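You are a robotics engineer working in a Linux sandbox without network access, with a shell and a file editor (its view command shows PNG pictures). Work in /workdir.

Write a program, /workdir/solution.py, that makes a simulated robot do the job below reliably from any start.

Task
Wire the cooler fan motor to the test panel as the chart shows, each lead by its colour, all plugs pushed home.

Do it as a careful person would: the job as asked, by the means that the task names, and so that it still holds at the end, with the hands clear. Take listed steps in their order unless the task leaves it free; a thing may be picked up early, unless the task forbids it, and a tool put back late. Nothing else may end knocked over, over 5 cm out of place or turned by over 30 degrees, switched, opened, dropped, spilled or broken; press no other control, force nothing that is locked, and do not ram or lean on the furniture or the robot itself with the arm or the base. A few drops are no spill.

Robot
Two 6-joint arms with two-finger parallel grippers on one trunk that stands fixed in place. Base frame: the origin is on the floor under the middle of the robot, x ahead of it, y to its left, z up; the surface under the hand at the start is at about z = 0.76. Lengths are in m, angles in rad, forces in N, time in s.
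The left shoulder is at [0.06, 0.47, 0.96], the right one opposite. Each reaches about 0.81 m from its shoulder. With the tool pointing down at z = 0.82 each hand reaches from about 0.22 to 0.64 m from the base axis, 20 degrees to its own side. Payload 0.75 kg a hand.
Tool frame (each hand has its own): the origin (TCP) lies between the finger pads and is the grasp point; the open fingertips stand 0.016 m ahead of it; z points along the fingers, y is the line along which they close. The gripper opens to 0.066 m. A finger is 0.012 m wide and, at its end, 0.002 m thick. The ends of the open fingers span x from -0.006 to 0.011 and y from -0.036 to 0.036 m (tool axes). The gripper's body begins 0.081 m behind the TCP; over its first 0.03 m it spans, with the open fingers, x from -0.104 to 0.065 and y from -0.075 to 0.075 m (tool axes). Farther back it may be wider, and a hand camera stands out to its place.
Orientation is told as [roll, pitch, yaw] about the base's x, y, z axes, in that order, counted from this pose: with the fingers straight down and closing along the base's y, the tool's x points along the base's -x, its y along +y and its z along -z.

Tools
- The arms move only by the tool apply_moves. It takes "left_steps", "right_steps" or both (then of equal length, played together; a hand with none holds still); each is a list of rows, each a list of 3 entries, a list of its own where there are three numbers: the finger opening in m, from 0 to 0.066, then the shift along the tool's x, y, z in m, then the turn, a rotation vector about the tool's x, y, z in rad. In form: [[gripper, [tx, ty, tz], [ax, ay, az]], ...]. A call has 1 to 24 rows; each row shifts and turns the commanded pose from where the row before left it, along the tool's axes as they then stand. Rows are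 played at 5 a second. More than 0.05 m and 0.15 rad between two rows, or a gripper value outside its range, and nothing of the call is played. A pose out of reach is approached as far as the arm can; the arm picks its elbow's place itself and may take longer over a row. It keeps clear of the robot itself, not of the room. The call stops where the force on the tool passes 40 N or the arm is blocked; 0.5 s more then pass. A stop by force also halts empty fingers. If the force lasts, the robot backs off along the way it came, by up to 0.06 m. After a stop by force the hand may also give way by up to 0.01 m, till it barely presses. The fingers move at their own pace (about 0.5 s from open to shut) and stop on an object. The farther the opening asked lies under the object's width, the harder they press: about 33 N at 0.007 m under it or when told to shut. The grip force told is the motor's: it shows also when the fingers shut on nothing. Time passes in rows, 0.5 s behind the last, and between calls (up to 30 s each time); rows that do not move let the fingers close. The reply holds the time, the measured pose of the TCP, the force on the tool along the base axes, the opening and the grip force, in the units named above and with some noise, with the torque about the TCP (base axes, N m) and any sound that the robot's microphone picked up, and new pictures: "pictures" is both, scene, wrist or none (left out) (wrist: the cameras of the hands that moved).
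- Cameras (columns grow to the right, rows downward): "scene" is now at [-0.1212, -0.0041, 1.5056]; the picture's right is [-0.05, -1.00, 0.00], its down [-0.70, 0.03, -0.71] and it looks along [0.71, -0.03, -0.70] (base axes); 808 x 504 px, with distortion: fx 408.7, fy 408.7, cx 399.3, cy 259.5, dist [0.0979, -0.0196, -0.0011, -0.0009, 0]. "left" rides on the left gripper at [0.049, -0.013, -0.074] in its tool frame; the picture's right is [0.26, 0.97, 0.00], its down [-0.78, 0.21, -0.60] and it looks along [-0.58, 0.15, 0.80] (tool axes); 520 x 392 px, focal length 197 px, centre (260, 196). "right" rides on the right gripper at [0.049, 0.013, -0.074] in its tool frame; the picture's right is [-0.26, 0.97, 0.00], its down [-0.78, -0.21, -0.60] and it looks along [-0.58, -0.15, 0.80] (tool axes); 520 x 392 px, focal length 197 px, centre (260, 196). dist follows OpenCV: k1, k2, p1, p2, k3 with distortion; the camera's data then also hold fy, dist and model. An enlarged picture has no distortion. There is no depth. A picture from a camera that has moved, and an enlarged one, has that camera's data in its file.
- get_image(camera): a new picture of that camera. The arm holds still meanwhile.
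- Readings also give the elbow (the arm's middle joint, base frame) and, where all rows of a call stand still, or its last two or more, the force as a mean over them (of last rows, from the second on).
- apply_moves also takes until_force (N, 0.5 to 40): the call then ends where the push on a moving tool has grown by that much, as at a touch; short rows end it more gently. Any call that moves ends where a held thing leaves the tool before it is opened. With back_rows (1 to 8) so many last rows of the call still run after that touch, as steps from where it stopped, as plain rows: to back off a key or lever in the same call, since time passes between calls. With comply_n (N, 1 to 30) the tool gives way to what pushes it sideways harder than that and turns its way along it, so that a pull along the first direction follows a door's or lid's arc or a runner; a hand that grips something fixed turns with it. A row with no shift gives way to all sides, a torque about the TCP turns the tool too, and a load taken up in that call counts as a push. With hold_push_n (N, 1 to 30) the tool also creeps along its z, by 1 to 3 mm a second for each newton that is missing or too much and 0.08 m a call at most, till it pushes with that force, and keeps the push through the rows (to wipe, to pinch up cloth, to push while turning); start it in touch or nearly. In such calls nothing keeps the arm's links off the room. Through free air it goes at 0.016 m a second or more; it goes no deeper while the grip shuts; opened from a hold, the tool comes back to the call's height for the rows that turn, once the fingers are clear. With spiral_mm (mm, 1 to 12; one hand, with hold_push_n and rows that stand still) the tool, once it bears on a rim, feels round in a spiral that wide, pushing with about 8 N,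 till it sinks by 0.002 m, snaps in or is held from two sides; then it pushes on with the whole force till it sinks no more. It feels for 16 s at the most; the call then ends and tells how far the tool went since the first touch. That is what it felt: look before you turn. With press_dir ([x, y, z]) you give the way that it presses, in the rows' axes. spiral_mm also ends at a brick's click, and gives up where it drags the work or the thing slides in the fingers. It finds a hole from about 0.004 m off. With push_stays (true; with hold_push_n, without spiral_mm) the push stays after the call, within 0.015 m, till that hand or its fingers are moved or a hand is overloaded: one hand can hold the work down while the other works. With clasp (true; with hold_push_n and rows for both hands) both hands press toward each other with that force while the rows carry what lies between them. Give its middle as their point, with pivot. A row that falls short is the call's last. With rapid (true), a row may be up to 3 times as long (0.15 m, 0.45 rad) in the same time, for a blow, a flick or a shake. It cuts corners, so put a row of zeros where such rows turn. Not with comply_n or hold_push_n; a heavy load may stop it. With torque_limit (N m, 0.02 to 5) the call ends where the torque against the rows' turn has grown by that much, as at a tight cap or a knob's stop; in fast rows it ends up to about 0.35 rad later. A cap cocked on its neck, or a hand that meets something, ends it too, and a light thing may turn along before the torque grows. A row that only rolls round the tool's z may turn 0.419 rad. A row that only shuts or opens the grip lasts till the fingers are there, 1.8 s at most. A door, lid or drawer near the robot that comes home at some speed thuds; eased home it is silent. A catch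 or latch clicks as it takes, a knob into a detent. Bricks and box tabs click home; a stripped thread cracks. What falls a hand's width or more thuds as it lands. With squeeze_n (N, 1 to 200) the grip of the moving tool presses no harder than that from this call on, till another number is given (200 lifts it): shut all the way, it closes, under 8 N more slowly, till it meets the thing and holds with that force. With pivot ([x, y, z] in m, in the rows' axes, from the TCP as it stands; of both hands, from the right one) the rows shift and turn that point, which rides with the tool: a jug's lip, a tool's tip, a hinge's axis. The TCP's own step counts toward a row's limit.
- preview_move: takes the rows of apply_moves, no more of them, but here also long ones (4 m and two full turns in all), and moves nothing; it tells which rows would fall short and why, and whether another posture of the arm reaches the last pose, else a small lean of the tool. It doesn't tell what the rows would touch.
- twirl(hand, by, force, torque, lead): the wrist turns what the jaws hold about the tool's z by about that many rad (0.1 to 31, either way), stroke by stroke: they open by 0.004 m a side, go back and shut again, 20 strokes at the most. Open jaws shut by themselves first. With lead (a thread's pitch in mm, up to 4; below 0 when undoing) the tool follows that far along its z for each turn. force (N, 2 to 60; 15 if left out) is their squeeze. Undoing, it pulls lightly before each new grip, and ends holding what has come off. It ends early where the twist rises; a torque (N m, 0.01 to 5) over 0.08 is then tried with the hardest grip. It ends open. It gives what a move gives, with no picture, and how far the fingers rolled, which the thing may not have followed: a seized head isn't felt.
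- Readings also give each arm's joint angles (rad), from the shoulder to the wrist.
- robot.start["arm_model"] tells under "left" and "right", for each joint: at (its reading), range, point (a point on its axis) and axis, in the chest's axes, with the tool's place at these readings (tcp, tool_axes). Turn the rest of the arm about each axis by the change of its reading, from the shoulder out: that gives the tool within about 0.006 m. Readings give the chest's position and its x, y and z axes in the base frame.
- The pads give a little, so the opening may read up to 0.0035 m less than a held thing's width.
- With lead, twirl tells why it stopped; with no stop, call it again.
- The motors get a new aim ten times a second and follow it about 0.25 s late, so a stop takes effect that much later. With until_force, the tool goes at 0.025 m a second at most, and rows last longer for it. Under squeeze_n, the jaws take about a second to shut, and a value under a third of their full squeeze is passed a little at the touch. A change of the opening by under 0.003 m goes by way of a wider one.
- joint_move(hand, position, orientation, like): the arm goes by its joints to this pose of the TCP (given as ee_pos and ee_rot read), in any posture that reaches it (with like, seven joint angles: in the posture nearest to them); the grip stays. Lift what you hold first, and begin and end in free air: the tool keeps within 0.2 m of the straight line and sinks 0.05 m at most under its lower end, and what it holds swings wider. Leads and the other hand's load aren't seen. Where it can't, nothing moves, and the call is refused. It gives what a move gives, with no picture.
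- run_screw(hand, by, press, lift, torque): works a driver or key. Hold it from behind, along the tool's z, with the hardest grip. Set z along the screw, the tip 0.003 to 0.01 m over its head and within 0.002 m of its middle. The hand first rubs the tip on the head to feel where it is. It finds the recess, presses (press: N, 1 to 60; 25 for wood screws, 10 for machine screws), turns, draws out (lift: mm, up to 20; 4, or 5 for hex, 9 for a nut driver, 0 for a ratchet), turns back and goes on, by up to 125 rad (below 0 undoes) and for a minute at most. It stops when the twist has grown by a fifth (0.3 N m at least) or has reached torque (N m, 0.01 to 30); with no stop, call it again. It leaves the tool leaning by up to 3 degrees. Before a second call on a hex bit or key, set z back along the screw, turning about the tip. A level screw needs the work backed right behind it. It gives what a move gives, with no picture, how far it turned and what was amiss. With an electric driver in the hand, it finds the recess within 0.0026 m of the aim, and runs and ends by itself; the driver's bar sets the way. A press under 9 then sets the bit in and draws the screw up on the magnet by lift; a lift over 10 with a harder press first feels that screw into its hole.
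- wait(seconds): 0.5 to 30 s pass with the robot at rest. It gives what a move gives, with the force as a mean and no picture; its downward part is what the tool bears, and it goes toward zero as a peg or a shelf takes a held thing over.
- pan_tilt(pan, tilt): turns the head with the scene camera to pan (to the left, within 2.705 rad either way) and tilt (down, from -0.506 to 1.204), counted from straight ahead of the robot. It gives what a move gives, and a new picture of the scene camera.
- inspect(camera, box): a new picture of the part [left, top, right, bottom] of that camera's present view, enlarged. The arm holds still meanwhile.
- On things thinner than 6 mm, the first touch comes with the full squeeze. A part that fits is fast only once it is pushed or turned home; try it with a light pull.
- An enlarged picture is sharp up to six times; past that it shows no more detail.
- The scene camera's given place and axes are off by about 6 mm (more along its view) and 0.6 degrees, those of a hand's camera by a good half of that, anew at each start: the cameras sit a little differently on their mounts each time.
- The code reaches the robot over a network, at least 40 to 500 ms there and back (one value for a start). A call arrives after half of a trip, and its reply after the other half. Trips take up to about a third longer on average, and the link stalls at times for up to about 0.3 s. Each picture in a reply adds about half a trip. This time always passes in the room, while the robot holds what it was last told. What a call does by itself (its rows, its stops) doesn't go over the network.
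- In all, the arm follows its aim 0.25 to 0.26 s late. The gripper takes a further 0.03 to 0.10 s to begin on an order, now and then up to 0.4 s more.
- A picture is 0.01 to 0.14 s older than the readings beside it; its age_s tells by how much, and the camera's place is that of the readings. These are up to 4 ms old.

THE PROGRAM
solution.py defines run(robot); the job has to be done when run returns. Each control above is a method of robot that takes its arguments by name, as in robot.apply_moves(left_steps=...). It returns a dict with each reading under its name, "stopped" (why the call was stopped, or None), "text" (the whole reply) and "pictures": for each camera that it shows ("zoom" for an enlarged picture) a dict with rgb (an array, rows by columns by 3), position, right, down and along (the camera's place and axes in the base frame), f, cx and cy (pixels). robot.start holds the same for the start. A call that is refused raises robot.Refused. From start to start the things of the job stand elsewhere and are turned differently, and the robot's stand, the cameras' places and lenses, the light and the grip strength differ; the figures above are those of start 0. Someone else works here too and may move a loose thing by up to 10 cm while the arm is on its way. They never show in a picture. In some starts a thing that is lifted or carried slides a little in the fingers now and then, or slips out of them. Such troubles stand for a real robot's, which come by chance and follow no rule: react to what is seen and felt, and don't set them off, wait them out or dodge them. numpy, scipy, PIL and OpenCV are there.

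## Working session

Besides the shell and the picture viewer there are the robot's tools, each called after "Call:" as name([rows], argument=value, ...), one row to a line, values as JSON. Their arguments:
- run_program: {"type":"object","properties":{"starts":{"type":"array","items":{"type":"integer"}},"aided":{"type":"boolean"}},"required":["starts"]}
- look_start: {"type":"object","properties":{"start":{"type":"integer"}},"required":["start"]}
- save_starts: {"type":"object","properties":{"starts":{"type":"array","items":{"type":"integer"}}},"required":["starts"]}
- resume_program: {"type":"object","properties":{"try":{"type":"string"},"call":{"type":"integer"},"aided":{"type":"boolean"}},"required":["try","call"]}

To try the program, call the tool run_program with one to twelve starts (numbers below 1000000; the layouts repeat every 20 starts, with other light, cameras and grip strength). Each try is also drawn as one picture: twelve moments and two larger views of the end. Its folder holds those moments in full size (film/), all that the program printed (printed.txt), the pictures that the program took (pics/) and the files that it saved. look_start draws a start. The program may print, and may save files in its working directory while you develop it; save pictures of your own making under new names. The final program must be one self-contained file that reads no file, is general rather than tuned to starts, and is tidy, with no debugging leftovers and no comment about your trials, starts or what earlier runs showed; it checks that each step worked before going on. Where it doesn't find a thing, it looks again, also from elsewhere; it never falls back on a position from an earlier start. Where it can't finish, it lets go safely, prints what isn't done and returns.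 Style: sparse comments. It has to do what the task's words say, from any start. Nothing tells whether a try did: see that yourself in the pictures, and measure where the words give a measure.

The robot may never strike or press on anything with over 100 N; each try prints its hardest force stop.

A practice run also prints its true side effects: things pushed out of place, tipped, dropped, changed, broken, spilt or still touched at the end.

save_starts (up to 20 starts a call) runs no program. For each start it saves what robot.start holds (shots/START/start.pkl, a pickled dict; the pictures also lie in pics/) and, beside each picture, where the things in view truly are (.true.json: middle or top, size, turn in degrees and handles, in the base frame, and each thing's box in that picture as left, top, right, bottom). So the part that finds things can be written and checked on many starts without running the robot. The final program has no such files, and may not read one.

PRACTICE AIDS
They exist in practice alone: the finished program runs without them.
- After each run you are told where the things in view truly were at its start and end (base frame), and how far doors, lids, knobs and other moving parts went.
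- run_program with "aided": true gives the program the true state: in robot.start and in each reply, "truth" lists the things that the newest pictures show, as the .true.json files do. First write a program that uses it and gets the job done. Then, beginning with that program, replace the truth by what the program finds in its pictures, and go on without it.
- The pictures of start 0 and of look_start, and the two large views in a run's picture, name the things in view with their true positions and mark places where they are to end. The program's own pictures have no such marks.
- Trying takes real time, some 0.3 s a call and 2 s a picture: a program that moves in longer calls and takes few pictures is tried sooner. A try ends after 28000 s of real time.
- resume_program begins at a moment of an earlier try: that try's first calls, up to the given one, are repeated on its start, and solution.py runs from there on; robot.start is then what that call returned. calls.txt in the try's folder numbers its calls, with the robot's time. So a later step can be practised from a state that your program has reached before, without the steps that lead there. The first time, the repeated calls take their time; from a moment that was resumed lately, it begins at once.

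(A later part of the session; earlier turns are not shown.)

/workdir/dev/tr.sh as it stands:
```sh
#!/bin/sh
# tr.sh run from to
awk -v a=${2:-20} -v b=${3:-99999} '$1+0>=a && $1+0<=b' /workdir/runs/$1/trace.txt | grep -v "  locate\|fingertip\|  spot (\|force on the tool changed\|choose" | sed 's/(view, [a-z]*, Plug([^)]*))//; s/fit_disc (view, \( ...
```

```bash
cd /workdir; cat src/c_motion.py
```

```text
def hand_spheres(opening):
    """The hand as rows of x, y, z, radius in tool axes; the first two are the fingertips."""
    half = opening / 2
    rows = [(0.002, s * (half + y), z, r) for y, z, r in
            ((0.001, 0.009, 0.007), (0.005, -0.014, 0.011), (0.018, -0.05, 0.021)) for s in (1, -1)]
    rows += [(x, y, -0.097, 0.017) for x in (-0.02, 0.012) for y in (-0.06, -0.02, 0.02, 0.06)]
    rows += [(-0.093, y, z, 0.013) for y in (-0.011, 0.011) for z in (-0.092, -0.114)]
    rows += [(-0.06, 0, -0.108, 0.025), (0.054, 0, -0.082, 0.012), (0, 0, -0.125, 0.036), (0, 0, -0.165, 0.033),
             (0, 0, -0.2, 0.038)]
    return np.array(rows)


def box_distance(points, low, high):
    gaps = np.maximum(np.subtract(low, points), np.subtract(points, high))
    return norm(np.maximum(gaps, 0)) + np.minimum(gaps.max(-1), 0)


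def post_distance(points, centre, radius, top):
    gaps = np.stack([norm(points[..., :2] - centre) - radius, points[..., 2] - top], -1)
    return norm(np.maximum(gaps, 0)) + np.minimum(gaps.max(-1), 0)


def penalty(value, enough, weight=1.0):
    return weight * (np.maximum(enough - value, 0) / enough) ** 2


class Rig:
    """Moves the arms clear of the things on the table, and takes pictures."""
    FRICTION = np.array([0.003, 0.010, 0.007, 0.003, 0.005, 0.004])
    STIFFNESS = np.array([65.0, 280, 280, 80, 150, 10])

    def __init__(self, robot):
        self.robot, self.state = robot, robot.start
        self.arms = {hand: Arm(robot.start, hand) for hand in HANDS}
        self.world = World(self.arms)
        self.lag = {hand: np.zeros(6) for hand in HANDS}
        self.opening = {hand: 0.066 for hand in HANDS}
        self.held = {hand: None for hand in HANDS}
        self.seated = set()
        self.located, self.scene, self.views, self.table = False, None, [], None

    def joints(self, hand):
        arm, q = self.arms[hand], np.array(self.state[hand + '_joint angles'])[Arm.JOINTS]
        p, rot = arm.pose(q)
        read = Rotation.from_euler('xyz', self.state[hand + '_ee_rot']).as_matrix() @ DOWNWARD
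        miss = np.r_[self.state[hand + '_ee_pos'] - p, unspin(read @ rot.T)]
        jac, weights = arm.jacobian(q), np.array([25.0] * 3 + [1.0] * 3)
        return q + np.linalg.solve(jac.T * weights @ jac + 0.1 * np.eye(6), jac.T * weights @ miss)

    def tool(self, hand):
        return self.world.tool(hand, self.joints(hand))

    def width(self, hand):
        return self.state[hand + '_gripper_width']

    def solve(self, hand, p, rot):
        """The readings at which the tool truly stands at this pose."""
        q = self.arms[hand].inverse(p, rot)
        return q - self.world.error(hand, q)

    def body(self, hand, q, opening, held=None):
        p, rot, points, _ = self.arms[hand].forward(q)
        spheres = hand_spheres(opening)
        spheres[19, 1] = EYE[hand][1]
        if held:
            spheres = np.vstack([[[*(held.centre + s * held.axis), RADIUS] for s in (TIP - RADIUS, -HALF)], spheres])
        forearm = points[..., 4:5, :] + np.array([[0.2], [0.4], [0.6]]) * (points[..., 2:3, :] - points[..., 4:5, :])
        centres = np.concatenate([p[..., None, :] + spheres[:, :3] @ flip(rot), forearm], -2)
        return centres, np.r_[spheres[:, 3], [0.038] * 3]

    def distance(self, points, plugs=()):
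        """From these points to the panel with its chart, the motor, and the plugs in the named sockets."""
        if not self.located:
            return points[..., 2] - 1.0
        found = []
        for name in ROWS:
            origin, inward, left = self.world.frame(name)
            local = (points - origin * [1, 1, 0]) @ np.array([inward, left, UP]).T
            if name == 'panel':
                found.append(box_distance(local, [0, -0.135, 0], [0.125, 0.135, 0.834]))
                local[..., 0] -= 0.17 * (local[..., 2] - 0.834)
                found.append(box_distance(local, [0.04, -0.135, 0], [0.06, 0.135, 1.02]))
                found.append(box_distance(local, [0.04, -0.135, 0], [0.125, 0.135, 0.845]))
                found.append(box_distance(local, [0.04, -0.09, 0], [0.11, 0.09, 0.96]))
            else:
                found.append(box_distance(local, [0, -0.064, 0], [0.027, 0.064, 0.83]))
                found.append(box_distance(local, [0, -0.056, 0], [0.13, 0.056, 0.772]))
                found += [post_distance(local, [0.075, 0], r, top) for r, top in ((0.048, 0.888), (0.016, 0.9), (0.005, 0.926))]
        for name in plugs:
            inward, v = self.world.frame(name)[1], points - self.world.socket(name)
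            found.append(norm(v - np.clip(v @ inward, -0.08, 0)[..., None] * inward) - RADIUS)
        return np.min(found, 0)

    def clearance(self, hand, q, opening, held=None, close=False, skip=None):
        """Least distance of the arm from everything, for the readings q; close is for work with the fingertips."""
        centres, radii = self.body(hand, q + self.world.error(hand, q), opening, held)
        fingers = 6 if held else 4
        gaps = self.distance(centres, self.seated - {skip}) - radii
        gaps[..., :fingers] += 0.014 * close
        return np.minimum(gaps.min(-1), (centres[..., 2] - radii - TABLE)[..., fingers:].min(-1))

    def leeway(self, hand, q, opening):
        """How much nearer the robot would let the hand come to its own platform."""
        centres, radii = self.body(hand, q, opening)
        return (box_distance(centres, [-1, -1, 0], [0.153, 1, 0.815]) - radii).min(-1) - 0.032

    def strain(self, hand, q, opening, **options):
        """The cost of working in a posture; infinite where it cannot be taken."""
        slack, leeway = self.arms[hand].slack(q), self.leeway(hand, q, opening)
        clear = self.clearance(hand, q, opening, **options)
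        cost = (penalty(clear, 0.022, 5) + penalty(leeway, 0.02, 3) + penalty(slack, 0.3, 1.5)
                + penalty(np.abs(q[..., 4]), 0.4, 3))
        return np.where((slack > 0.05) & (leeway > 0.001) & (clear > 0.006), cost, np.inf)

    def rows(self, hand, path, pace):
        """Eased rows along a joint path, each leading by what the joints' friction holds back."""
        arm, start = self.arms[hand], self.joints(hand)
        p, rot = arm.pose(path)
        efforts = np.max([norm(np.diff(p, axis=0)) / 0.046, norm(unspin(flip(rot[:-1]) @ rot[1:])) / 0.14,
                          np.abs(np.diff(path, axis=0)).max(1) / 0.17], 0)
        marks = np.r_[0, np.cumsum(efforts + 1e-9)]
        count = int(1.5 * marks[-1] / pace) + 2
        while True:
            t = np.arange(1, count + 1) / count
            aims = np.array([np.interp(marks[-1] * t * t * (3 - 2 * t), marks, column) for column in path.T]).T
            commands, lag = [start + self.lag[hand]], self.lag[hand]
            for aim, step in zip(aims, np.diff(np.vstack([start, aims]), axis=0)):
                lag = lag + (self.FRICTION * np.sign(step) - lag) * np.minimum(1, np.abs(step) / 0.001)
                commands.append(aim + lag)
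            p, rot = arm.pose(np.array(commands))
            shifts, turns = apply(flip(rot[:-1]), np.diff(p, axis=0)), unspin(flip(rot[:-1]) @ rot[1:])
            if norm(shifts).max() < 0.0495 and norm(turns).max() < 0.148:
                return [[self.opening[hand], s.tolist(), a.tolist()] for s, a in zip(shifts, turns)], commands[-1], lag
            count += 1

    def send(self, hand, rows, **options):
        self.state = self.robot.apply_moves(**{hand + '_steps': rows}, **options)
        if self.held[hand] and self.width(hand) < 0.005:
            self.held[hand] = None
            raise Setback('the plug slipped out of the fingers')
        return self.state

    def follow(self, hand, path, pace=1.0, **options):
        """Plays a joint path; tells whether a touch that was asked for ended it."""
        start = self.joints(hand)
        path = np.vstack([start, path])
        rows, command, lag = self.rows(hand, path, pace)
        if len(rows) > 24:
            fine = np.linspace(0, len(path) - 1, 2 * len(path) - 1)
            path = np.array([np.interp(fine, np.arange(len(path)), column) for column in path.T]).T
            half = len(path) // 2
            return self.follow(hand, path[1:half + 1], pace, **options) or self.follow(hand, path[half + 1:], pace, **options)
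        reply = self.send(hand, rows, **options)
        end = self.joints(hand)
        if reply['stopped'] and 'until_force' in options:
            self.lag[hand] = lag
            return True
        astray = norm(self.arms[hand].pose(end)[0] - self.arms[hand].pose(path[-1])[0]) > 0.03
        if reply['stopped'] or astray:
            self.lag[hand] = np.zeros(6)
            raise Setback(f'the {hand} arm did not get through')
        tracked = np.clip(command - end, -1.6 * self.FRICTION, 1.6 * self.FRICTION)
        self.lag[hand] = np.where(np.abs(end - start) > 2.5 * self.FRICTION, lag, tracked)
        return False

    def line(self, hand, p, rot=None, pace=0.6, **options):
        """Takes the tool straight to a true pose."""
        q = self.joints(hand)
        p0, rot0 = self.world.tool(hand, q)
        turn = np.zeros(3) if rot is None else unspin(rot @ rot0.T)
        path, true = [], q + self.world.error(hand, q)
        for t in np.linspace(0.125, 1, 8):
            true = self.arms[hand].nearest(p0 + t * (p - p0), spin(t * turn) @ rot0, true)
            q = true - self.world.error(hand, q)
            q = true - self.world.error(hand, q)
            path.append(q)
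        if self.arms[hand].slack(np.array(path)).min() < min(0, self.arms[hand].slack(self.joints(hand)) - 0.02):
            raise Setback(f'the {hand} arm cannot reach there')
        return self.follow(hand, path, pace, **options)

    def shift_aim(self, hand, change):
        """Moves the joints' aim by a small step, whether or not the joints can follow."""
        aim = self.joints(hand) + self.lag[hand]
        (p0, p1), (rot0, rot1) = self.arms[hand].pose(np.array([aim, aim + change]))
        row = [self.opening[hand], (rot0.T @ (p1 - p0) / 2).tolist(), (unspin(rot0.T @ rot1) / 2).tolist()]
        reply = self.send(hand, [row, row])
        self.lag[hand] = (aim + change - self.joints(hand)) * (not reply['stopped'])
        return reply

    def travel(self, hand, goal, pace=1.0, opening=None, anchor=None):
        """Takes the arm to the readings goal along the best of many arcs; anchor is where a held lead ends."""
        arm, start, held = self.arms[hand], self.joints(hand), self.held[hand]
        if opening is not None:
            self.opening[hand] = opening
        width = max(self.opening[hand], self.width(hand))
        p0, p1 = arm.pose(np.array([start, goal]))[0]
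        t = np.linspace(0, 1, 25)[:, None]
        blend = np.hstack([(1 - t) ** 3, 3 * t * (1 - t) ** 2, 3 * t * t * (1 - t), t ** 3])

        def shortfall(gaps):
            ends = np.minimum(gaps[:, :1] + 0.3 * t.T, gaps[:, -1:] + 0.3 * (1 - t.T))
            return np.maximum(np.minimum(0.04, ends) - gaps, 0).max(1)

        def best(lifts, backs, outs, timings):
            points, shares = [], []
            for lift, back, out, timing in product(lifts, backs, outs, timings):
                offset = np.array([-back, SIDE[hand] * out, lift])
                controls = np.array([p0, p0 + 0.15 * (p1 - p0) + offset, p1 - 0.15 * (p1 - p0) + offset, p1])
                if lift:
                    controls[1:3, 2] = np.maximum(controls[1:3, 2], max(p0[2], p1[2]))
                points.append(blend @ controls)
                shares.append(t ** timing if timing >= 1 else 1 - (1 - t) ** (1 / timing))
            points, guess = np.array(points), start + t * (goal - start) + 0 * np.array(shares)
            guess[..., 3:] = (start + np.array(shares) * (goal - start))[..., 3:]
            paths = arm.through(points, guess)
            clear, leeway = self.clearance(hand, paths, width, held), self.leeway(hand, paths, width)
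            short = shortfall(clear)
            if held:
                short += 0.5 * shortfall(self.distance(points * [1, 1, 0] + (TABLE + 0.02) * UP))
            if anchor is not None:
                far = norm(points - anchor)
                short += 0.3 * (far.max(1) - far[:, [0, -1]].max(1))
            faults = (np.maximum(np.minimum(0.01, leeway[:, [0, -1]].min(1) - 0.001) - leeway.min(1), 0)
                      + norm(arm.pose(paths)[0] - points).max(1) + 0.1 * np.maximum(-arm.slack(paths).min(1), 0))
            cost = (norm(np.diff(points, axis=1)).sum(1) + 0.1 * norm(np.diff(paths, axis=1)).sum(1) + 20 * short
                    + 600 * short ** 2 + 100 * faults)
            return paths[cost.argmin()], (short + faults)[cost.argmin()]

        path, fault = best((0, 0.04), (0, 0.05), (0,), (1,))
        if fault > 0.004:
            path, fault = best((0, 0.05, 0.12, 0.22), (0, 0.07, 0.16), (0, 0.1, 0.22), (0.4, 1, 2.5))
        self.follow(hand, path[1:], pace)

    def grip(self, hand, opening):
        self.opening[hand] = opening
        if opening > 0:
            self.held[hand] = None
        self.send(hand, [[opening, [0, 0, 0], [0, 0, 0]]])

    def rest(self, hand):
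        return self.solve(hand, np.array([0.29, 0.44 * SIDE[hand], 1.1]), DOWNWARD)

    def park(self, hand):
        if norm(self.joints(hand) - self.rest(hand)) > 0.15:
            self.travel(hand, self.rest(hand))

    def glance(self, hand):
        q = self.joints(hand)
        self.world.arrive(hand, q)
        return self.world.settle(View(self.robot.get_image(camera=hand)['pictures'][hand], hand, q, self.width(hand)))

    def zoom(self, hand, point, power):
        """An enlarged picture from a hand's camera, centred near a point."""
        q, first = self.joints(hand), self.robot.start['pictures'][hand]
        self.world.arrive(hand, q)
        p, rot = self.world.tool(hand, q)
        p0, rot0 = self.arms[hand].pose(self.arms[hand].at)
        place = p0 + rot0 @ ((point - p) @ rot - self.world.x[self.world.part[hand, 'mount']][:3])
        box = zoom_box(View(first).project(place), first, power)
        return self.world.settle(View(self.robot.inspect(camera=hand, box=box)['pictures']['zoom'], hand, q, self.width(hand)))


def zoom_box(pixel, picture, power):
    size = np.array(picture['rgb'].shape[1::-1])
    half = size / (2 * power)
    middle = np.clip(pixel, half, size - half)
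    return [int(round(v)) for v in (*(middle - half), *(middle + half))]
```

```bash
cd /workdir; cat src/d_plan.py
```

```text
Plan = namedtuple('Plan', 'cost hand tilt skew plug socket')
TILTS = np.radians([10, 16, 21, 26, 31, 36])
SKEWS = np.radians([-36, -24, -12, 0, 12, 24, 36])
ROLLS = np.radians([-40, -30, -20, -10, 0, 10, 20, 30, 40])
JAW, RELEASE, HOVER, PIN = 0.026, 0.02, 0.07, TIP - HALF


def mesh(*values):
    return [a.ravel() for a in np.meshgrid(*values, indexing='ij')]


def flat(points, z=0.0):
    return points * [1, 1, 0] + np.multiply.outer(z, UP)


def grasp_pose(centre, yaw, tilt):
    """The tool with its fingertips on the table, to either side of a lying plug."""
    ahead = 0.006 * np.cos(tilt) + 0.016 * np.sin(tilt) - 0.007
    height = 0.011 * np.sin(tilt) + 0.016 * np.cos(tilt)
    return flat(centre, TABLE + height) - np.asarray(ahead)[..., None] * heading(yaw), stance(yaw, tilt)


def usual_hold(tilt):
    p, rot = grasp_pose(np.zeros(3), 0.0, tilt)
    return Plug(apply(flip(rot), (TABLE + RADIUS) * UP - p), rot[..., 0, :], 1.0)


class Scout(Rig):
    """Finds the motor, the panel and the plugs."""

    def overlook(self, point, focal=1150):
        box = zoom_box(View(self.scene).project(point), self.scene, focal / self.scene['f'])
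        return self.world.settle(View(self.robot.inspect(camera='scene', box=box)['pictures']['zoom']))

    def hidden(self, points, margin=0.0):
        """Whether the motor or the panel stands between the head camera and these points."""
        rays = self.views[0].place - points
        steps = np.arange(0, 0.27, 0.01)[:, None] * (rays / rays[..., 2:])[..., None, :]
        return self.distance(points[..., None, :] + steps).min(-1) < margin

    def locate(self, views, units=ROWS):
        """Brings the poses of the units up to date; tells whether their free sockets were all found."""
        discs, complete = [dark_discs(view) for view in views], True
        for name in units:
            free = [socket for socket in ROWS[name][0] if socket not in self.seated]
            enough = min(len(free), max(3, len(free) - 2))
            found = [self.world.match(view, blobs, free) if self.located else {} for view, blobs in zip(views, discs)]
            if max(map(len, found)) < enough:
                rows = [find_row(view, blobs, name, free) for view, blobs in zip(views, discs) if len(blobs)]
                pose, hits = max(rows, key=lambda row: len(row[1]), default=(None, {}))
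                if len(hits) >= max(enough, 3):
                    self.world.reset(name, pose)
                    found = [self.world.match(view, blobs, free) for view, blobs in zip(views, discs)]
            complete &= max(map(len, found)) >= enough
            for i, view in enumerate(views):
                if len(found[i]) >= min(2, len(free)):
                    self.world.learn(view, found[i])
                    used = np.array(list(found[i].values())).reshape(-1, 1, 2)
                    discs[i] = discs[i][np.all(norm(discs[i][:, :2] - used) > 1, 0)]
        return complete

    def look(self):
        for hand in HANDS:
            self.park(hand)
        for tilt, x in ((0.9, 0.42), (0.75, 0.55), (1.05, 0.35)):
            if self.scene is None:
                self.state = self.robot.pan_tilt(pan=0.0, tilt=tilt)
                self.scene = self.state['pictures']['scene']
            self.views = [self.overlook(np.array([x, y, TABLE])) for y in (0, 0.3, -0.3)]
            if self.locate(self.views) or self.located:
                self.located = True
                self.table = TableMap([self.world.settle(view) for view in self.views], self.hidden)
                return
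            self.scene = None
        raise Setback('the sockets of the motor and the panel are not to be seen')

    def loose_plugs(self, colour, views):
        found = [plug for view in views for plug in lying_plugs(view, colour, TableMap.LOW + 0.04, TableMap.HIGH - 0.04)
                 if plug.score > 0.6 and self.distance(plug.centre) > 0.008
                 and (view.hand or not self.hidden(plug.centre) and self.table.around(plug.centre) > 0.4)]
        plugs = []
        for plug in sorted(found, key=lambda plug: -plug.score):
            if all(norm(plug.centre - other.centre) > 0.011 for other in plugs):
                plugs.append(plug)
        return plugs[:len(set(CHART[colour]) - self.seated)]

    def calibrate(self, hand):
        """Shows the sockets to a hand's camera from several sides, to learn where that arm truly stands."""
        views = []
        for swing, dip, far in ((55, 38, 0.34), (25, 58, 0.27), (0, 48, 0.23)):
            origin, inward, left = self.world.frame('panel')
            more, turn, aside = mesh((0, 0.03, 0.06), np.radians([0, 10, 20]), (0.06, 0.1, 0.14))
            yaw, dip = bearing(inward) - SIDE[hand] * (np.radians(swing) + turn), np.radians(dip)
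            rot = stance(yaw, np.pi / 2 - dip - 0.2)
            eye = origin + SIDE[hand] * aside[:, None] * left - (far + more)[:, None] * (np.cos(dip) * heading(yaw) - np.sin(dip) * UP)
            q = self.solve(hand, eye - rot @ EYE[hand], rot)
            cost = (self.strain(hand, q, 0.066) + penalty(self.clearance(hand, q, 0.066), 0.05, 8)
                    + 5 * more + turn + 3 * np.abs(aside - 0.08) + 0.3 * norm(q - self.joints(hand)))
            if np.isfinite(cost.min()):
                self.travel(hand, q[cost.argmin()], opening=0.066)
                views.append(self.glance(hand))
                self.sight(views[-1], 3)
        for side in (1, -1) if views else ():
            corner, pixel, clarity = fingertip([self.world.settle(view) for view in views], side)
            if clarity > 0.25:
                self.world.learn_mount(views[-1], corner, pixel)

    def sight(self, view, least):
        """Takes in the free sockets that a hand's camera shows."""
        found = self.world.match(view, dark_discs(view), [name for name in OWNER if name not in self.seated])
        if len(found) < least:
            return {}
        self.world.learn(view, found)
        return found


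class Planner(Scout):
    """Chooses arm, grasp and posture."""

    def facing(self, name, held, roll, gap, rise=0.0):
        """The tool with a held plug in line with a socket and its tip this far before the face."""
        inward = self.world.frame(name)[1]
        rot = stance(bearing(inward), np.arcsin(held.axis[..., 2]), roll)
        rot = between(apply(rot, held.axis), inward) @ rot
        return self.world.socket(name) - gap * inward + rise * UP - apply(rot, held.centre + TIP * held.axis), rot

    def insertions(self, hand, name, held, roll):
        """The cost of each way into a socket, and the readings at which it begins."""
        seat, front, above = (self.solve(hand, *self.facing(name, held, roll, *where))
                              for where in ((-PIN,), (0.026,), (0.045, 0.1)))
        cost = (self.strain(hand, seat, RELEASE, close=True, skip=name)
                + (self.strain(hand, front, 0.01, close=True, skip=name) + self.strain(hand, above, 0.01)) / 2)
        return cost + 1.5 * roll ** 2 + 3 * np.maximum(norm(seat - above) + norm(seat - front) - 1.2, 0), above

    def grasps(self, hand, centre, yaw, tilt):
        """The cost of each way to grasp a lying plug, and the readings at which it begins."""
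        p, rot = grasp_pose(centre, yaw, tilt)
        low, high = self.solve(hand, p, rot), self.solve(hand, p + HOVER * UP, rot)
        spheres = hand_spheres(JAW)[2:]
        undersides = p[..., None, :] + spheres[:, :3] @ flip(rot) - spheres[:, 3:] * UP
        crowding = (self.table.may_be_filled(undersides) * ramp(undersides[..., 2], 0.88, 0.8)).max(-1)
        return (self.strain(hand, low, JAW, close=True) + self.strain(hand, high, JAW) / 2 + 4 * crowding
                + 3 * np.maximum(norm(high - low) - 0.7, 0) + 4 * (tilt - 0.43) ** 2), high

    def entangled(self, colour, plug):
        """Whether other wires lie where the fingers close."""
        points = plug.centre + patch(range(-14, 10, 3), (-14, -11, -8, 8, 11, 14)) @ level_frame(plug.axis)[:2]
        return any(self.table.at(layer, points).sum() > 2 for other, layer in self.table.leads.items()
                   if other not in (colour, 'black'))

    def plan(self, plug, socket, hands=HANDS):
        """The best way to take a lying plug to a socket, or with no socket just to pick it up."""
        plans = []
        for hand in hands:
            tilt, skew = mesh(TILTS, SKEWS)
            cost, q = self.grasps(hand, plug.centre, bearing(plug.axis) + skew, tilt)
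            cost = cost + 4 * skew ** 2 + 0.1 * norm(q - self.rest(hand))
            if socket:
                held_tilt, roll = mesh(TILTS, ROLLS)
                after, goal = self.insertions(hand, socket, usual_hold(held_tilt), roll)
                cost += np.where(tilt[:, None] == held_tilt, after + 0.04 * norm(q[:, None] - goal) ** 2, np.inf).min(1)
            i = cost.argmin()
            plans.append(Plan(cost[i], hand, tilt[i], skew[i], plug, socket))
        return min(plans, key=lambda plan: plan.cost)

    def mouth(self, name):
        """Where the wire leaves a plug in this socket."""
        return self.world.socket(name) - 0.045 * self.world.frame(name)[1]

    def spots(self):
        """Open places on the table, with a cost for how narrow each is."""
        x, y = mesh(np.arange(0.23, 0.56, 0.015), np.arange(-0.44, 0.45, 0.025))
        points = np.stack([x, y, 0 * x + TABLE + RADIUS], -1)
        taken = ~self.table.bare | np.any(list(self.table.leads.values()), 0)
        room = self.table.at(self.table.room(taken), points)
        keep = (self.table.around(points) > 0.6) & (self.distance(points, self.seated) > 0.045)
        return points[keep], penalty(room[keep], 0.035, 4)

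    def onward(self, centres, yaws, socket):
        """The cost of taking plugs that lay like this to a socket."""
        costs = []
        for hand, tilt in product(HANDS, TILTS[[2, 3, 4]]):
            after, goal = self.insertions(hand, socket, usual_hold(tilt), ROLLS)
            if np.isfinite(after.min()):
                cost, q = self.grasps(hand, centres, yaws, tilt + 0 * yaws)
                costs.append(cost + (after + 0.04 * norm(q[:, None] - goal) ** 2).min(1))
        return np.min(costs + [np.full(len(centres), np.inf)], 0)

    def choose(self, colour, plugs):
        """The next step with a lead. Its legs are not to cross, and a plug that no arm can take to its socket is moved."""
        free = [name for name in CHART[colour] if name not in self.seated]
        plans = []
        for plug in plugs:
            doubt = 3 * self.entangled(colour, plug) + 4 * max(0.85 - plug.score, 0)
            for name in free + [None]:
                plan = self.plan(plug, name)
                crossed = name and len(plugs) == 2 and (
                    (np.cross(plug.axis, sum(other.centre - plug.centre for other in plugs))[2] > 0)
                    != (sum(self.world.socket(other)[1] - self.world.socket(name)[1] for other in free) > 0))
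                plans.append(plan._replace(cost=plan.cost + doubt + (5 * crossed + 4 * (name != free[-1]) if name else 12)))
        return min(plans, key=lambda plan: plan.cost)
```

```bash
cd /workdir; cat src/e_job.py
```

```text
class Job(Planner):
    """Picks the plugs up and pushes them home."""

    def spot(self, hand, colour, plug, reach):
        """Finds a lying plug again with the hand's camera."""
        view = self.zoom(hand, plug.centre, 1.6)
        found = [other for other in lying_plugs(view, colour, plug.centre - reach, plug.centre + reach)
                 if other.score > 0.55 and other.axis @ plug.axis > 0.85]
        if not found:
            raise Setback(f'the {colour} plug is not where it was seen')
        return min(found, key=lambda other: norm(other.centre - plug.centre) - 0.04 * other.score)

    def touch_down(self, hand, p, rot):
        """Lowers the tool until it meets the table, which is expected at p."""
        for _ in range(3):
            before = self.tool(hand)[0][2]
            touched = self.line(hand, p - 0.012 * UP, rot, until_force=6)
            height = self.tool(hand)[0][2]
            if touched and (height < p[2] + 0.002 or before - height < 0.002):
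                break
        return height - p[2]

    def examine(self, hand, colour):
        """Measures how the plug sits between the fingers."""
        (p, rot), held = self.tool(hand), self.held[hand]
        view = self.zoom(hand, p + rot @ (held.centre + 0.012 * held.axis), 2.4)
        fit = held_plug(view, colour, held)
        if fit.score > 0.5:
            self.held[hand] = held = fit
        proud = HALF + (held.centre - [-0.006, 0, 0.016]) @ held.axis
        if not 0.001 < proud < 0.025 or not 0.05 < held.axis[2] < 0.75:
            raise Setback(f'the {colour} plug sits badly in the fingers')
        return view

    def pick(self, colour, plan):
        hand, plug = plan.hand, plan.plug

        def pose(rise):
            p, rot = grasp_pose(plug.centre, bearing(plug.axis) + plan.skew, plan.tilt)
            return p + rise * UP, rot

        self.travel(hand, self.solve(hand, *pose(HOVER)), opening=JAW)
        plug = self.spot(hand, colour, plug, 0.025)
        self.line(hand, *pose(0.024))
        plug = self.spot(hand, colour, plug, 0.012)
        if norm(self.tool(hand)[0] - pose(0.024)[0]) > 0.003:
            self.line(hand, *pose(0.016))
        if self.touch_down(hand, *pose(0)) > 0.008:
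            raise Setback('the fingers came down on something')
        self.grip(hand, 0.0)
        if not 0.0075 < self.width(hand) < 0.0118:
            raise Setback(f'the fingers did not close on the {colour} plug alone')
        self.held[hand] = usual_hold(plan.tilt)
        self.line(hand, *pose(HOVER))
        self.examine(hand, colour)

    def lay(self, hand, colour):
        """Puts the held plug down where it can be taken to its socket."""
        held, free = self.held[hand], [name for name in CHART[colour] if name not in self.seated]
        anchor, here = self.anchor(colour), self.tool(hand)[0]
        centres, cost = self.spots()
        cost += 5 * norm(centres - here)
        if anchor is not None:
            cost += penalty(LENGTH[colour] - norm(centres - anchor), 0.13, 30)
        index, yaw = mesh(np.argsort(cost)[:120], np.radians(np.arange(-150, 151, 30)))
        tilt = np.clip(np.arcsin(held.axis[2]), 0.1, 0.7)
        own, q = self.grasps(hand, centres[index], yaw, tilt + 0 * yaw)
        cost = cost[index] + own + 0.2 * norm(q - self.joints(hand)) ** 2
        few = np.argsort(cost)[:500]
        i = few[np.argmin(cost[few] + np.minimum(self.onward(centres[index[few]], yaw[few], free[0]), 20))]
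        if np.isfinite(cost[i]):
            self.travel(hand, q[i], anchor=anchor)
            self.touch_down(hand, *grasp_pose(centres[index[i]], yaw[i], tilt))
        self.let_go(hand)

    def let_go(self, hand, opening=JAW):
        self.grip(hand, opening)
        p, rot = self.tool(hand)
        self.line(hand, p - 0.03 * rot[:, 2] + 0.025 * UP)

    def anchor(self, colour):
        return next((self.mouth(name) for name in CHART[colour] if name in self.seated), None)

    def approach(self, hand, name):
        """The roll with which to enter a socket, and the readings for a look at it from above."""
        cost, q = self.insertions(hand, name, self.held[hand], ROLLS)
        i = np.argmin(cost + 0.04 * norm(q - self.joints(hand)) ** 2)
        if not np.isfinite(cost[i]):
            raise Setback(f'the plug cannot be brought to {name} as it is held')
        return ROLLS[i], q[i]

    def aim(self, hand, colour, name, roll, gap, reach):
        """Holds the plug just before a socket and measures both; tells whether the socket was seen."""
        p, rot = self.facing(name, self.held[hand], roll, gap)
        self.line(hand, p - 0.25 * EYE[hand][1] * rot[:, 1] * (gap + 0.01) / 0.03, rot)
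        view = self.examine(hand, colour)
        centre, share = fit_disc(view, self.world.socket(name), self.world.frame(name)[2], reach)
        if share > 0.25:
            self.world.learn(view, {name: view.project(centre)}, 0.0004)
        return share > 0.25

    def tip(self, hand, name):
        """Where the held plug's tip stands from a socket: inward, to the left and up."""
        (p, rot), held = self.tool(hand), self.held[hand]
        return level_frame(self.world.frame(name)[1]) @ (p + rot @ (held.centre + TIP * held.axis) - self.world.socket(name))

    def push(self, hand, name, roll, rise):
        """Feeds the pin in, steering the hand back on the axis at every step; tells whether it snapped home."""
        self.line(hand, *self.facing(name, self.held[hand], roll, 0.007, rise), pace=0.3)
        frame, slack = level_frame(self.world.frame(name)[1]), self.lag[hand]
        tip, idle, free, stuck = self.tip(hand, name), self.state[hand + '_force'] @ frame[0], 1.0, 0
        for _ in range(32):
            inside = tip[0] > 0.003
            step = np.r_[0.0005 + 0.002 * free, -0.8 * (tip[1:] - [0, 0 if inside else rise])] @ frame
            load = (1 - free) * (2.5 if inside else 1.5 if stuck < 3 else 0) * frame[0]
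            jac = self.arms[hand].jacobian(self.joints(hand))
            reply = self.shift_aim(hand, np.linalg.solve(jac, np.r_[step, 0, 0, 0]) + load @ jac[:3] / self.STIFFNESS)
            before, tip, force = tip, self.tip(hand, name), reply[hand + '_force'] @ frame[0]
            if tip[0] < -0.002:
                idle = force
            else:
                free = ramp(tip[0] - before[0], 0.0003, 0.002)
                stuck += free < 0.5
            home = 'snap' in str(reply.get('heard'))
            if (home or reply['stopped'] or idle - force > 24 or tip[0] > PIN + 0.004 or norm(tip[1:]) > 0.005
                    or tip[0] < 0.003 and (stuck > 5 or idle - force > 10)):
                break
        self.shift_aim(hand, np.clip(slack, -self.FRICTION, self.FRICTION) - self.lag[hand])
        return home

    def back_off(self, hand, distance):
        p, rot = self.tool(hand)
        self.line(hand, p - distance * rot @ self.held[hand].axis, pace=0.3)

    def insert(self, hand, colour, name):
        roll, q = self.approach(hand, name)
        self.travel(hand, q, pace=0.8, anchor=self.anchor(colour))
        self.world.loosen(OWNER[name], [0.001, 0.001, 0.005])
        if not any(OWNER[seen] == OWNER[name] for seen in self.sight(self.glance(hand), 1)):
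            raise Setback(f'{name} is not where it was seen')
        for rise in (0.0003, 0.0008, -0.001, 0.002, -0.002):
            seen = [self.aim(hand, colour, name, roll, gap, reach) for gap, reach in ((0.026, 0.007), (0.014, 0.004))]
            if not any(seen):
                break
            home = self.push(hand, name, roll, rise)
            self.world.loosen(OWNER[name], [0.001, 0.001, 0.01])
            if home:
                self.seated.add(name)
                self.let_go(hand, RELEASE)
                return
            self.back_off(hand, 0.03)
        raise Setback(f'the {colour} plug did not go into {name}')

    def advance(self, colour):
        """Does the next thing that this lead needs."""
        plugs = self.loose_plugs(colour, self.views)
        if not plugs:
            raise Setback(f'no loose {colour} plug is to be seen')
        plan = self.choose(colour, plugs)
        if not np.isfinite(plan.cost):
            raise Setback(f'no hand can get at the {colour} plug')
        self.pick(colour, plan)
        if plan.socket is None:
            self.lay(plan.hand, colour)
            return
        self.insert(plan.hand, colour, plan.socket)

    def recover(self, colour):
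        for hand in HANDS:
            try:
                if self.held[hand]:
                    self.lay(hand, colour)
                elif self.tool(hand)[0][2] < 0.83:
                    self.let_go(hand)
            except Setback as trouble:
                print(trouble)

    def work(self):
        self.look()
        for hand in HANDS:
            self.calibrate(hand)
            self.park(hand)
        failures = dict.fromkeys(CHART, 0)
        while True:
            self.look()
            todo = [colour for colour, names in CHART.items() if not self.seated.issuperset(names) and failures[colour] < 3]
            if not todo:
                return
            try:
                self.advance(todo[0])
            except Setback as trouble:
                print(trouble)
                failures[todo[0]] += 1
                self.recover(todo[0])


def run(robot):
    job = Job(robot)
    job.work()
    for colour, names in CHART.items():
        for name in names:
            if name not in job.seated:
                print(f'Not done: the {colour} lead is not plugged into {name}.')
```

```bash
cd /workdir; ls runs | tail -8; ls runs/013_start12 runs/013_start12/film; W=150 dev/tr.sh 013_start12 0 99999 | grep -v "tip \[" | head -150
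```

```text
011_start2
012_start0
012_start12
012_start7
013_start0
013_start12
013_start13
013_start2
runs/013_start12:
calls.txt
film
film.png
log.pkl
pics
printed.txt
solution.py
trace.txt

runs/013_start12/film:
00_0s.png
01_35s.png
02_66s.png
03_97s.png
04_134s.png
05_168s.png
06_241s.png
07_299s.png
08_418s.png
09_574s.png
10_637s.png
11_749s.png
 0 > look ()
 6 TRUTH bla(527,-253,6|90) bla(565,-275,6|90) blu(497,353,6|90) blu(541,349,6|90) red(320,-265,6|90) red(363,-255,6|90) yel(376,323,6|90) yel(416,340
 6 > calibrate (left)
 8 sight (view, 3) -> {4 uF,2.5 uF,N,COM}
 10 sight (view, 3) -> {START,RUN,COM,N,4 uF,2.5 uF,IN,OUT,L}
 12 sight (view, 3) -> {L,IN,OUT,2.5 uF,4 uF,N,COM,START,RUN}
 13 > calibrate (right)
 15 sight (view, 3) -> {IN,OUT,L}
 17 sight (view, 3) -> {2.5 uF,4 uF,N,COM,IN,START,OUT,L}
 19 sight (view, 3) -> {4 uF,2.5 uF,OUT,IN,L,N}
 20 > look ()
 23 TRUTH bla(527,-253,6|90) bla(565,-275,6|90) blu(497,353,6|90) blu(541,349,6|90) red(320,-265,6|90) red(363,-255,6|90) yel(376,323,6|90) yel(416,34
 23 loose_plugs (yellow, ) -> (Plug([411.7 343.8 765.8],[0.4 -0.92 0. ],0.91), Plug([371.3 326.3 765.8],[0.41 -0.91 0. ],0.91))
 23 > pick (yellow, Plan(0.8 left t26 s0 Plug([371.3 326.3 765.8],[0.41 -0.91 0. ],0.91) OUT))
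 28 touch_down (left, [0.3728 0.3272 0.7792], R) -> 0.0006
 31 held_plug -> Plug([2.3 -1. 10.6],[-0.9 -0.01 0.44],0.91)
 31 > insert (left, yellow, OUT)
 31 approach (left, OUT) -> (-0.1745, [1.1191 0.7321 1.0227 -0.3293 1.0528 1.2472])
 34 sight (view, 1) -> {L,2.5 uF,N,IN,START,COM,4 uF}
 36 held_plug -> Plug([2.2 0. 10.9],[-0.91 0. 0.42],0.92)
 36 disc [0.4458 -0.0697 0.802 ] 0.0070) -> ([0.4458 -0.0694 0.8035], 0.6500)
 38 held_plug -> Plug([2.3 -0.4 10.7],[-0.91 0. 0.41],0.97)
 38 disc [0.4462 -0.0701 0.802 ] 0.0040) -> ([0.4462 -0.0701 0.8026], 0.5500)
 53 ! stopped in row 2 (left hand): the arm was blocked; the commanded pose is now the measured one None 
 54 push (left, OUT, -0.1745, 0.0003) -> False
 57 held_plug -> Plug([1.8 0.5 12.2],[-0.91 -0.01 0.41],1.00)
 57 disc [0.4463 -0.0702 0.802 ] 0.0070) -> ([0.4464 -0.0698 0.8018], 0.5750)
 59 held_plug -> Plug([2. -0.1 11.2],[-0.91 -0. 0.41],1.00)
 59 disc [0.4463 -0.07 0.802 ] 0.0040) -> ([0.4463 -0.0703 0.8024], 0.3750)
 75 ! stopped in row 2 (left hand): the arm was blocked; the commanded pose is now the measured one None 
 76 push (left, OUT, -0.1745, 0.0008) -> False
 79 held_plug -> Plug([1.7 0.2 12.5],[-0.9 -0.02 0.44],0.97)
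 79 disc [0.4465 -0.0701 0.802 ] 0.0070) -> ([0.4465 -0.0698 0.8021], 0.4500)
 81 held_plug -> Plug([1.8 0.2 12.3],[-0.89 -0.01 0.45],1.00)
 81 disc [0.4466 -0.0699 0.802 ] 0.0040) -> ([0.4466 -0.0701 0.802 ], 0.3750)
 97 ! stopped in row 2 (left hand): the arm was blocked; the commanded pose is now the measured one None 
 98 push (left, OUT, -0.1745, -0.0010) -> False
 101 held_plug -> Plug([1.2 0.5 13.4],[-0.88 -0.02 0.47],0.97)
 101 disc [0.4466 -0.07 0.802 ] 0.0070) -> ([0.4466 -0.0696 0.8022], 0.5000)
 103 held_plug -> Plug([1.8 0.1 12. ],[-0.87 -0.01 0.48],1.00)
 103 disc [0.4467 -0.0698 0.802 ] 0.0040) -> ([0.4467 -0.07 0.802 ], 0.3500)
 120 ! stopped in row 2 (left hand): the arm was blocked; the commanded pose is now the measured one None 
 121 push (left, OUT, -0.1745, 0.0020) -> False
 124 held_plug -> Plug([1.7 0.1 11.8],[-0.86 -0. 0.51],1.00)
 124 disc [0.4468 -0.0699 0.802 ] 0.0070) -> ([0.4468 -0.0698 0.8021], 0.5000)
 126 held_plug -> Plug([1.7 -0.6 11.3],[-0.87 -0. 0.5 ],1.00)
 126 disc [0.4468 -0.0698 0.802 ] 0.0040) -> ([0.4468 -0.0702 0.802 ], 0.3500)
 135 push (left, OUT, -0.1745, -0.0020) -> False
 136 insert SETBACK the yellow plug did not go into OUT
 136 > recover (yellow)
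 136 > lay (left, yellow)
 139 touch_down (left, [0.3746 -0.0619 0.7794], R) -> 0.0038
 141 > look ()
 145 TRUTH bla(527,-253,6|90) bla(565,-275,6|90) blu(497,353,6|90) blu(541,349,6|90) red(320,-265,6|90) red(363,-255,6|90) yel(381,-68,6|90) yel(395,2
 145 loose_plugs (yellow, ) -> (Plug([376.8 -66.2 765.8],[0.85 -0.53 -0. ],1.00), Plug([391.6 255.1 765.8],[0.57 0.82 -0. ],1.00))
 145 > pick (yellow, Plan(0.3 right t26 s0 Plug([376.8 -66.2 765.8],[0.85 -0.53 -0. ],1.00) OUT))
 150 touch_down (right, [0.3718 -0.0634 0.7792], R) -> -0.0026
 153 held_plug -> Plug([-1.5 -0.2 13.6],[-0.9 0.02 0.44],0.87)
 153 > insert (right, yellow, OUT)
 153 approach (right, OUT) -> (0.0000, [1.0887 0.4693 1.4607 -0.4667 1.0673 1.4389])
 155 sight (view, 1) -> {IN,2.5 uF,L,N,4 uF,OUT}
 157 held_plug -> Plug([-1.4 -0.4 14.4],[-0.9 0.01 0.44],0.84)
 157 disc [0.4466 -0.0702 0.802 ] 0.0070) -> ([0.4466 -0.0702 0.8017], 0.4500)
 159 held_plug -> Plug([-1.7 0. 13.3],[-0.9 0.01 0.44],0.83)
 159 disc [0.4465 -0.0703 0.802 ] 0.0040) -> ([0.4465 -0.0704 0.802 ], 0.5250)
 173 ! None snap 
 174 push (right, OUT, 0.0000, 0.0003) -> True
 176 > look ()
 180 TRUTH bla(527,-253,6|90) bla(565,-275,6|90) blu(497,353,6|90) blu(541,349,6|90) red(320,-265,6|90) red(363,-255,6|90) yel(393,254,6|90) yel(435,-
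 180 loose_plugs (yellow, ) -> (Plug([389.4 251.6 765.8],[0.56 0.83 -0. ],1.00))
 180 > pick (yellow, Plan(0.3 left t26 s0 Plug([389.4 251.6 765.8],[0.56 0.83 -0. ],1.00) RUN))
 185 touch_down (left, [0.3901 0.2491 0.7792], R) -> -0.0000
 188 held_plug -> Plug([0.7 0.9 13.3],[-0.89 0.01 0.45],0.88)
 188 > insert (left, yellow, RUN)
 188 approach (left, RUN) -> (0.0000, [0.8228 0.0264 2.1277 -0.4874 0.761 1.2288])
 190 sight (view, 1) -> {N,COM,START,RUN}
 192 held_plug -> Plug([2.2 0.3 11.1],[-0.9 0.01 0.44],1.00)
 192 disc [0.441 0.2355 0.802 ] 0.0070) -> ([0.441 0.2358 0.8031], 0.7750)
 194 held_plug -> Plug([2. -0.1 10.8],[-0.9 0.01 0.44],1.00)
 194 disc [0.4416 0.2352 0.802 ] 0.0040) -> ([0.4416 0.2349 0.8024], 0.5750)
 207 ! None snap 
 208 push (left, RUN, 0.0000, 0.0003) -> True
 210 > look ()
 214 TRUTH bla(527,-253,6|90) bla(565,-275,6|90) blu(497,353,6|90) blu(541,349,6|90) red(320,-265,6|90) red(363,-255,6|90) yel(430,236,41|92) yel(435,
 214 loose_plugs (blue, ) -> (Plug([542.1 350.3 765.8],[-0.1 -0.99 0. ],0.99), Plug([498.1 354.4 765.8],[-0.11 -0.99 0.01],0.99))
 214 > pick (blue, Plan(0.7 left t26 s0 Plug([498.1 354.4 765.8],[-0.11 -0.99 0.01],0.99) 2.5 uF))
 219 touch_down (left, [0.4988 0.357 0.7792], R) -> -0.0011
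 222 held_plug -> Plug([0.2 -0.9 13.4],[-0.91 -0.01 0.42],0.97)
 222 > insert (left, blue, 2.5 uF)
 222 approach (left, 2.5 uF) -> (0.0000, [1.1033 0.6985 1.0547 -0.3591 1.2039 1.1715])
 226 sight (view, 1) -> {N,4 uF,L,COM,2.5 uF,IN,START}
 228 held_plug -> Plug([1.1 0.2 12.6],[-0.9 -0.01 0.44],0.97)
 228 disc [0.4517 -0.0294 0.802 ] 0.0070) -> ([0.4517 -0.0292 0.8024], 0.6250)
 230 held_plug -> Plug([1.2 -0. 12.2],[-0.89 -0.01 0.45],1.00)
 230 disc [0.4518 -0.0294 0.802 ] 0.0040) -> ([0.4518 -0.0295 0.8021], 0.5000)
 246 ! None snap 
 247 push (left, 2.5 uF, 0.0000, 0.0003) -> True
 249 > look ()
 253 TRUTH bla(527,-253,6|90) bla(565,-275,6|90) blu(424,241,6|90) blu(440,-27,42|91) red(320,-265,6|90) red(363,-255,6|90) yel(430,236,42|91) yel(435
 253 loose_plugs (blue, ) -> (Plug([422.4 237.6 765.9],[0.65 0.76 -0. ],0.79))
 253 > pick (blue, Plan(7.4 left t26 s-36 Plug([422.4 237.6 765.9],[0.65 0.76 -0. ],0.79) START))
 255 spot SETBACK the blue plug is not where it was seen
 255 pick SETBACK the blue plug is not where it was seen
 255 > recover (blue)
 255 > look ()
 259 TRUTH bla(527,-253,6|90) bla(565,-275,6|90) blu(424,241,6|90) blu(440,-27,42|91) red(320,-265,6|90) red(363,-255,6|90) yel(430,236,42|91) yel(435
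 259 loose_plugs (blue, ) -> (Plug([422.4 237.6 765.9],[0.65 0.76 -0. ],0.79))
 259 > pick (blue, Plan(7.4 left t26 s-36 Plug([422.4 237.6 765.9],[0.65 0.76 -0. ],0.79) START))
 264 touch_down (left, [0.4177 0.2363 0.7792], R) -> -0.0008
 265 pick SETBACK the fingers did not close on the blue plug alone
 265 > recover (blue)
 267 > look ()
 271 TRUTH bla(527,-253,6|90) bla(565,-275,6|90) blu(423,242,6|90) blu(440,-27,42|91) red(320,-265,6|90) red(363,-255,6|90) yel(430,236,42|91) yel(435
 271 loose_plugs (blue, ) -> (Plug([413.7 231.9 765.8],[0.73 0.68 -0. ],0.68))
 271 > pick (blue, Plan(8.0 left t26 s-36 Plug([413.7 231.9 765.8],[0.73 0.68 -0. ],0.68) START))
 275 spot SETBACK the blue plug is not where it was seen
 275 pick SETBACK the blue plug is not where it was seen
 275 > recover (blue)
 277 > look ()
 281 TRUTH bla(527,-253,6|90) bla(565,-275,6|90) blu(423,242,6|90) blu(440,-27,42|91) red(320,-265,6|90) red(363,-255,6|90) yel(430,236,42|91) yel(435
 281 loose_plugs (black, ) -> (Plug([561.9 -279.4 765.8],[0.53 0.85 -0. ],0.90), Plug([524.1 -256.4 765.9],[0.53 0.85 0. ],0.89))
 281 > pick (black, Plan(1.7 right t26 s-12 Plug([524.1 -256.4 765.9],[0.53 0.85 0. ],0.89) COM))
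 286 touch_down (right, [0.5192 -0.2613 0.7792], R) -> -0.0027
 289 held_plug -> Plug([-2.2 0.4 13.9],[-0.9 0. 0.43],0.64)
 289 > insert (right, black, COM)
 289 approach (right, COM) -> (0.6981, [1.1614 0.7792 1.0631 -0.2923 0.5026 1.5455])
 292 sight (view, 1) -> {COM}
 294 held_plug -> Plug([-1.1 0.7 12.5],[-0.91 0. 0.41],0.70)
 294 disc [0.4433 0.155 0.802 ] 0.0070) -> ([0.4433 0.1544 0.8013], 0.4750)
 296 held_plug -> Plug([-1. 0.5 12.4],[-0.91 0. 0.41],0.50)
 296 disc [0.4432 0.1549 0.802 ] 0.0040) -> ([0.4432 0.1545 0.8016], 0.5500)
 311 ! None snap 
 312 push (right, COM, 0.6981, 0.0003) -> True
 314 > look ()
 318 TRUTH bla(304,-15,6|90) bla(431,155,42|91) blu(423,242,6|90) blu(440,-27,42|91) red(320,-265,6|90) red(363,-255,6|90) yel(430,236,42|91) yel(435,
 318 loose_plugs (black, ) -> (Plug([301.3 -13.2 765.9],[0.45 -0.89 -0. ],0.91))
 318 > pick (black, Plan(0.3 left t26 s0 Plug([301.3 -13.2 765.9],[0.45 -0.89 -0. ],0.91) N))
 323 touch_down (left, [0.2993 -0.0079 0.7792], R) -> -0.0006
 326 held_plug -> Plug([-1. -0.9 14.3],[-0.89 -0. 0.45],0.67)
 326 > insert (left, black, N)
 326 approach (left, N) -> (0.0000, [1.0229 0.4369 1.519 -0.4238 0.9729 1.1996])
 328 sight (view, 1) -> {N,IN,L,4 uF,START}
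 330 held_plug -> Plug([-2.1 -0.3 14.7],[-0.9 0. 0.44],0.69)
 330 disc [0.4598 0.0543 0.802 ] 0.0070) -> ([0.4598 0.0542 0.8029], 0.6000)
 332 held_plug -> Plug([-2.1 0.4 16.8],[-0.91 -0. 0.41],0.86)
 332 disc [0.46 0.0542 0.802 ] 0.0040) -> ([0.46 0.0543 0.8017], 0.5500)
 350 push (left, N, 0.0000, 0.0003) -> False
 353 held_plug -> Plug([-2.6 0.9 19. ],[-0.89 -0.02 0.45],0.78)
 353 disc [0.46 0.0543 0.802 ] 0.0070) -> ([0.4604 0.0587 0.805 ], 0.4250)
 355 held_plug -> Plug([-2.8 0.8 19. ],[-0.89 -0.02 0.46],0.65)
```

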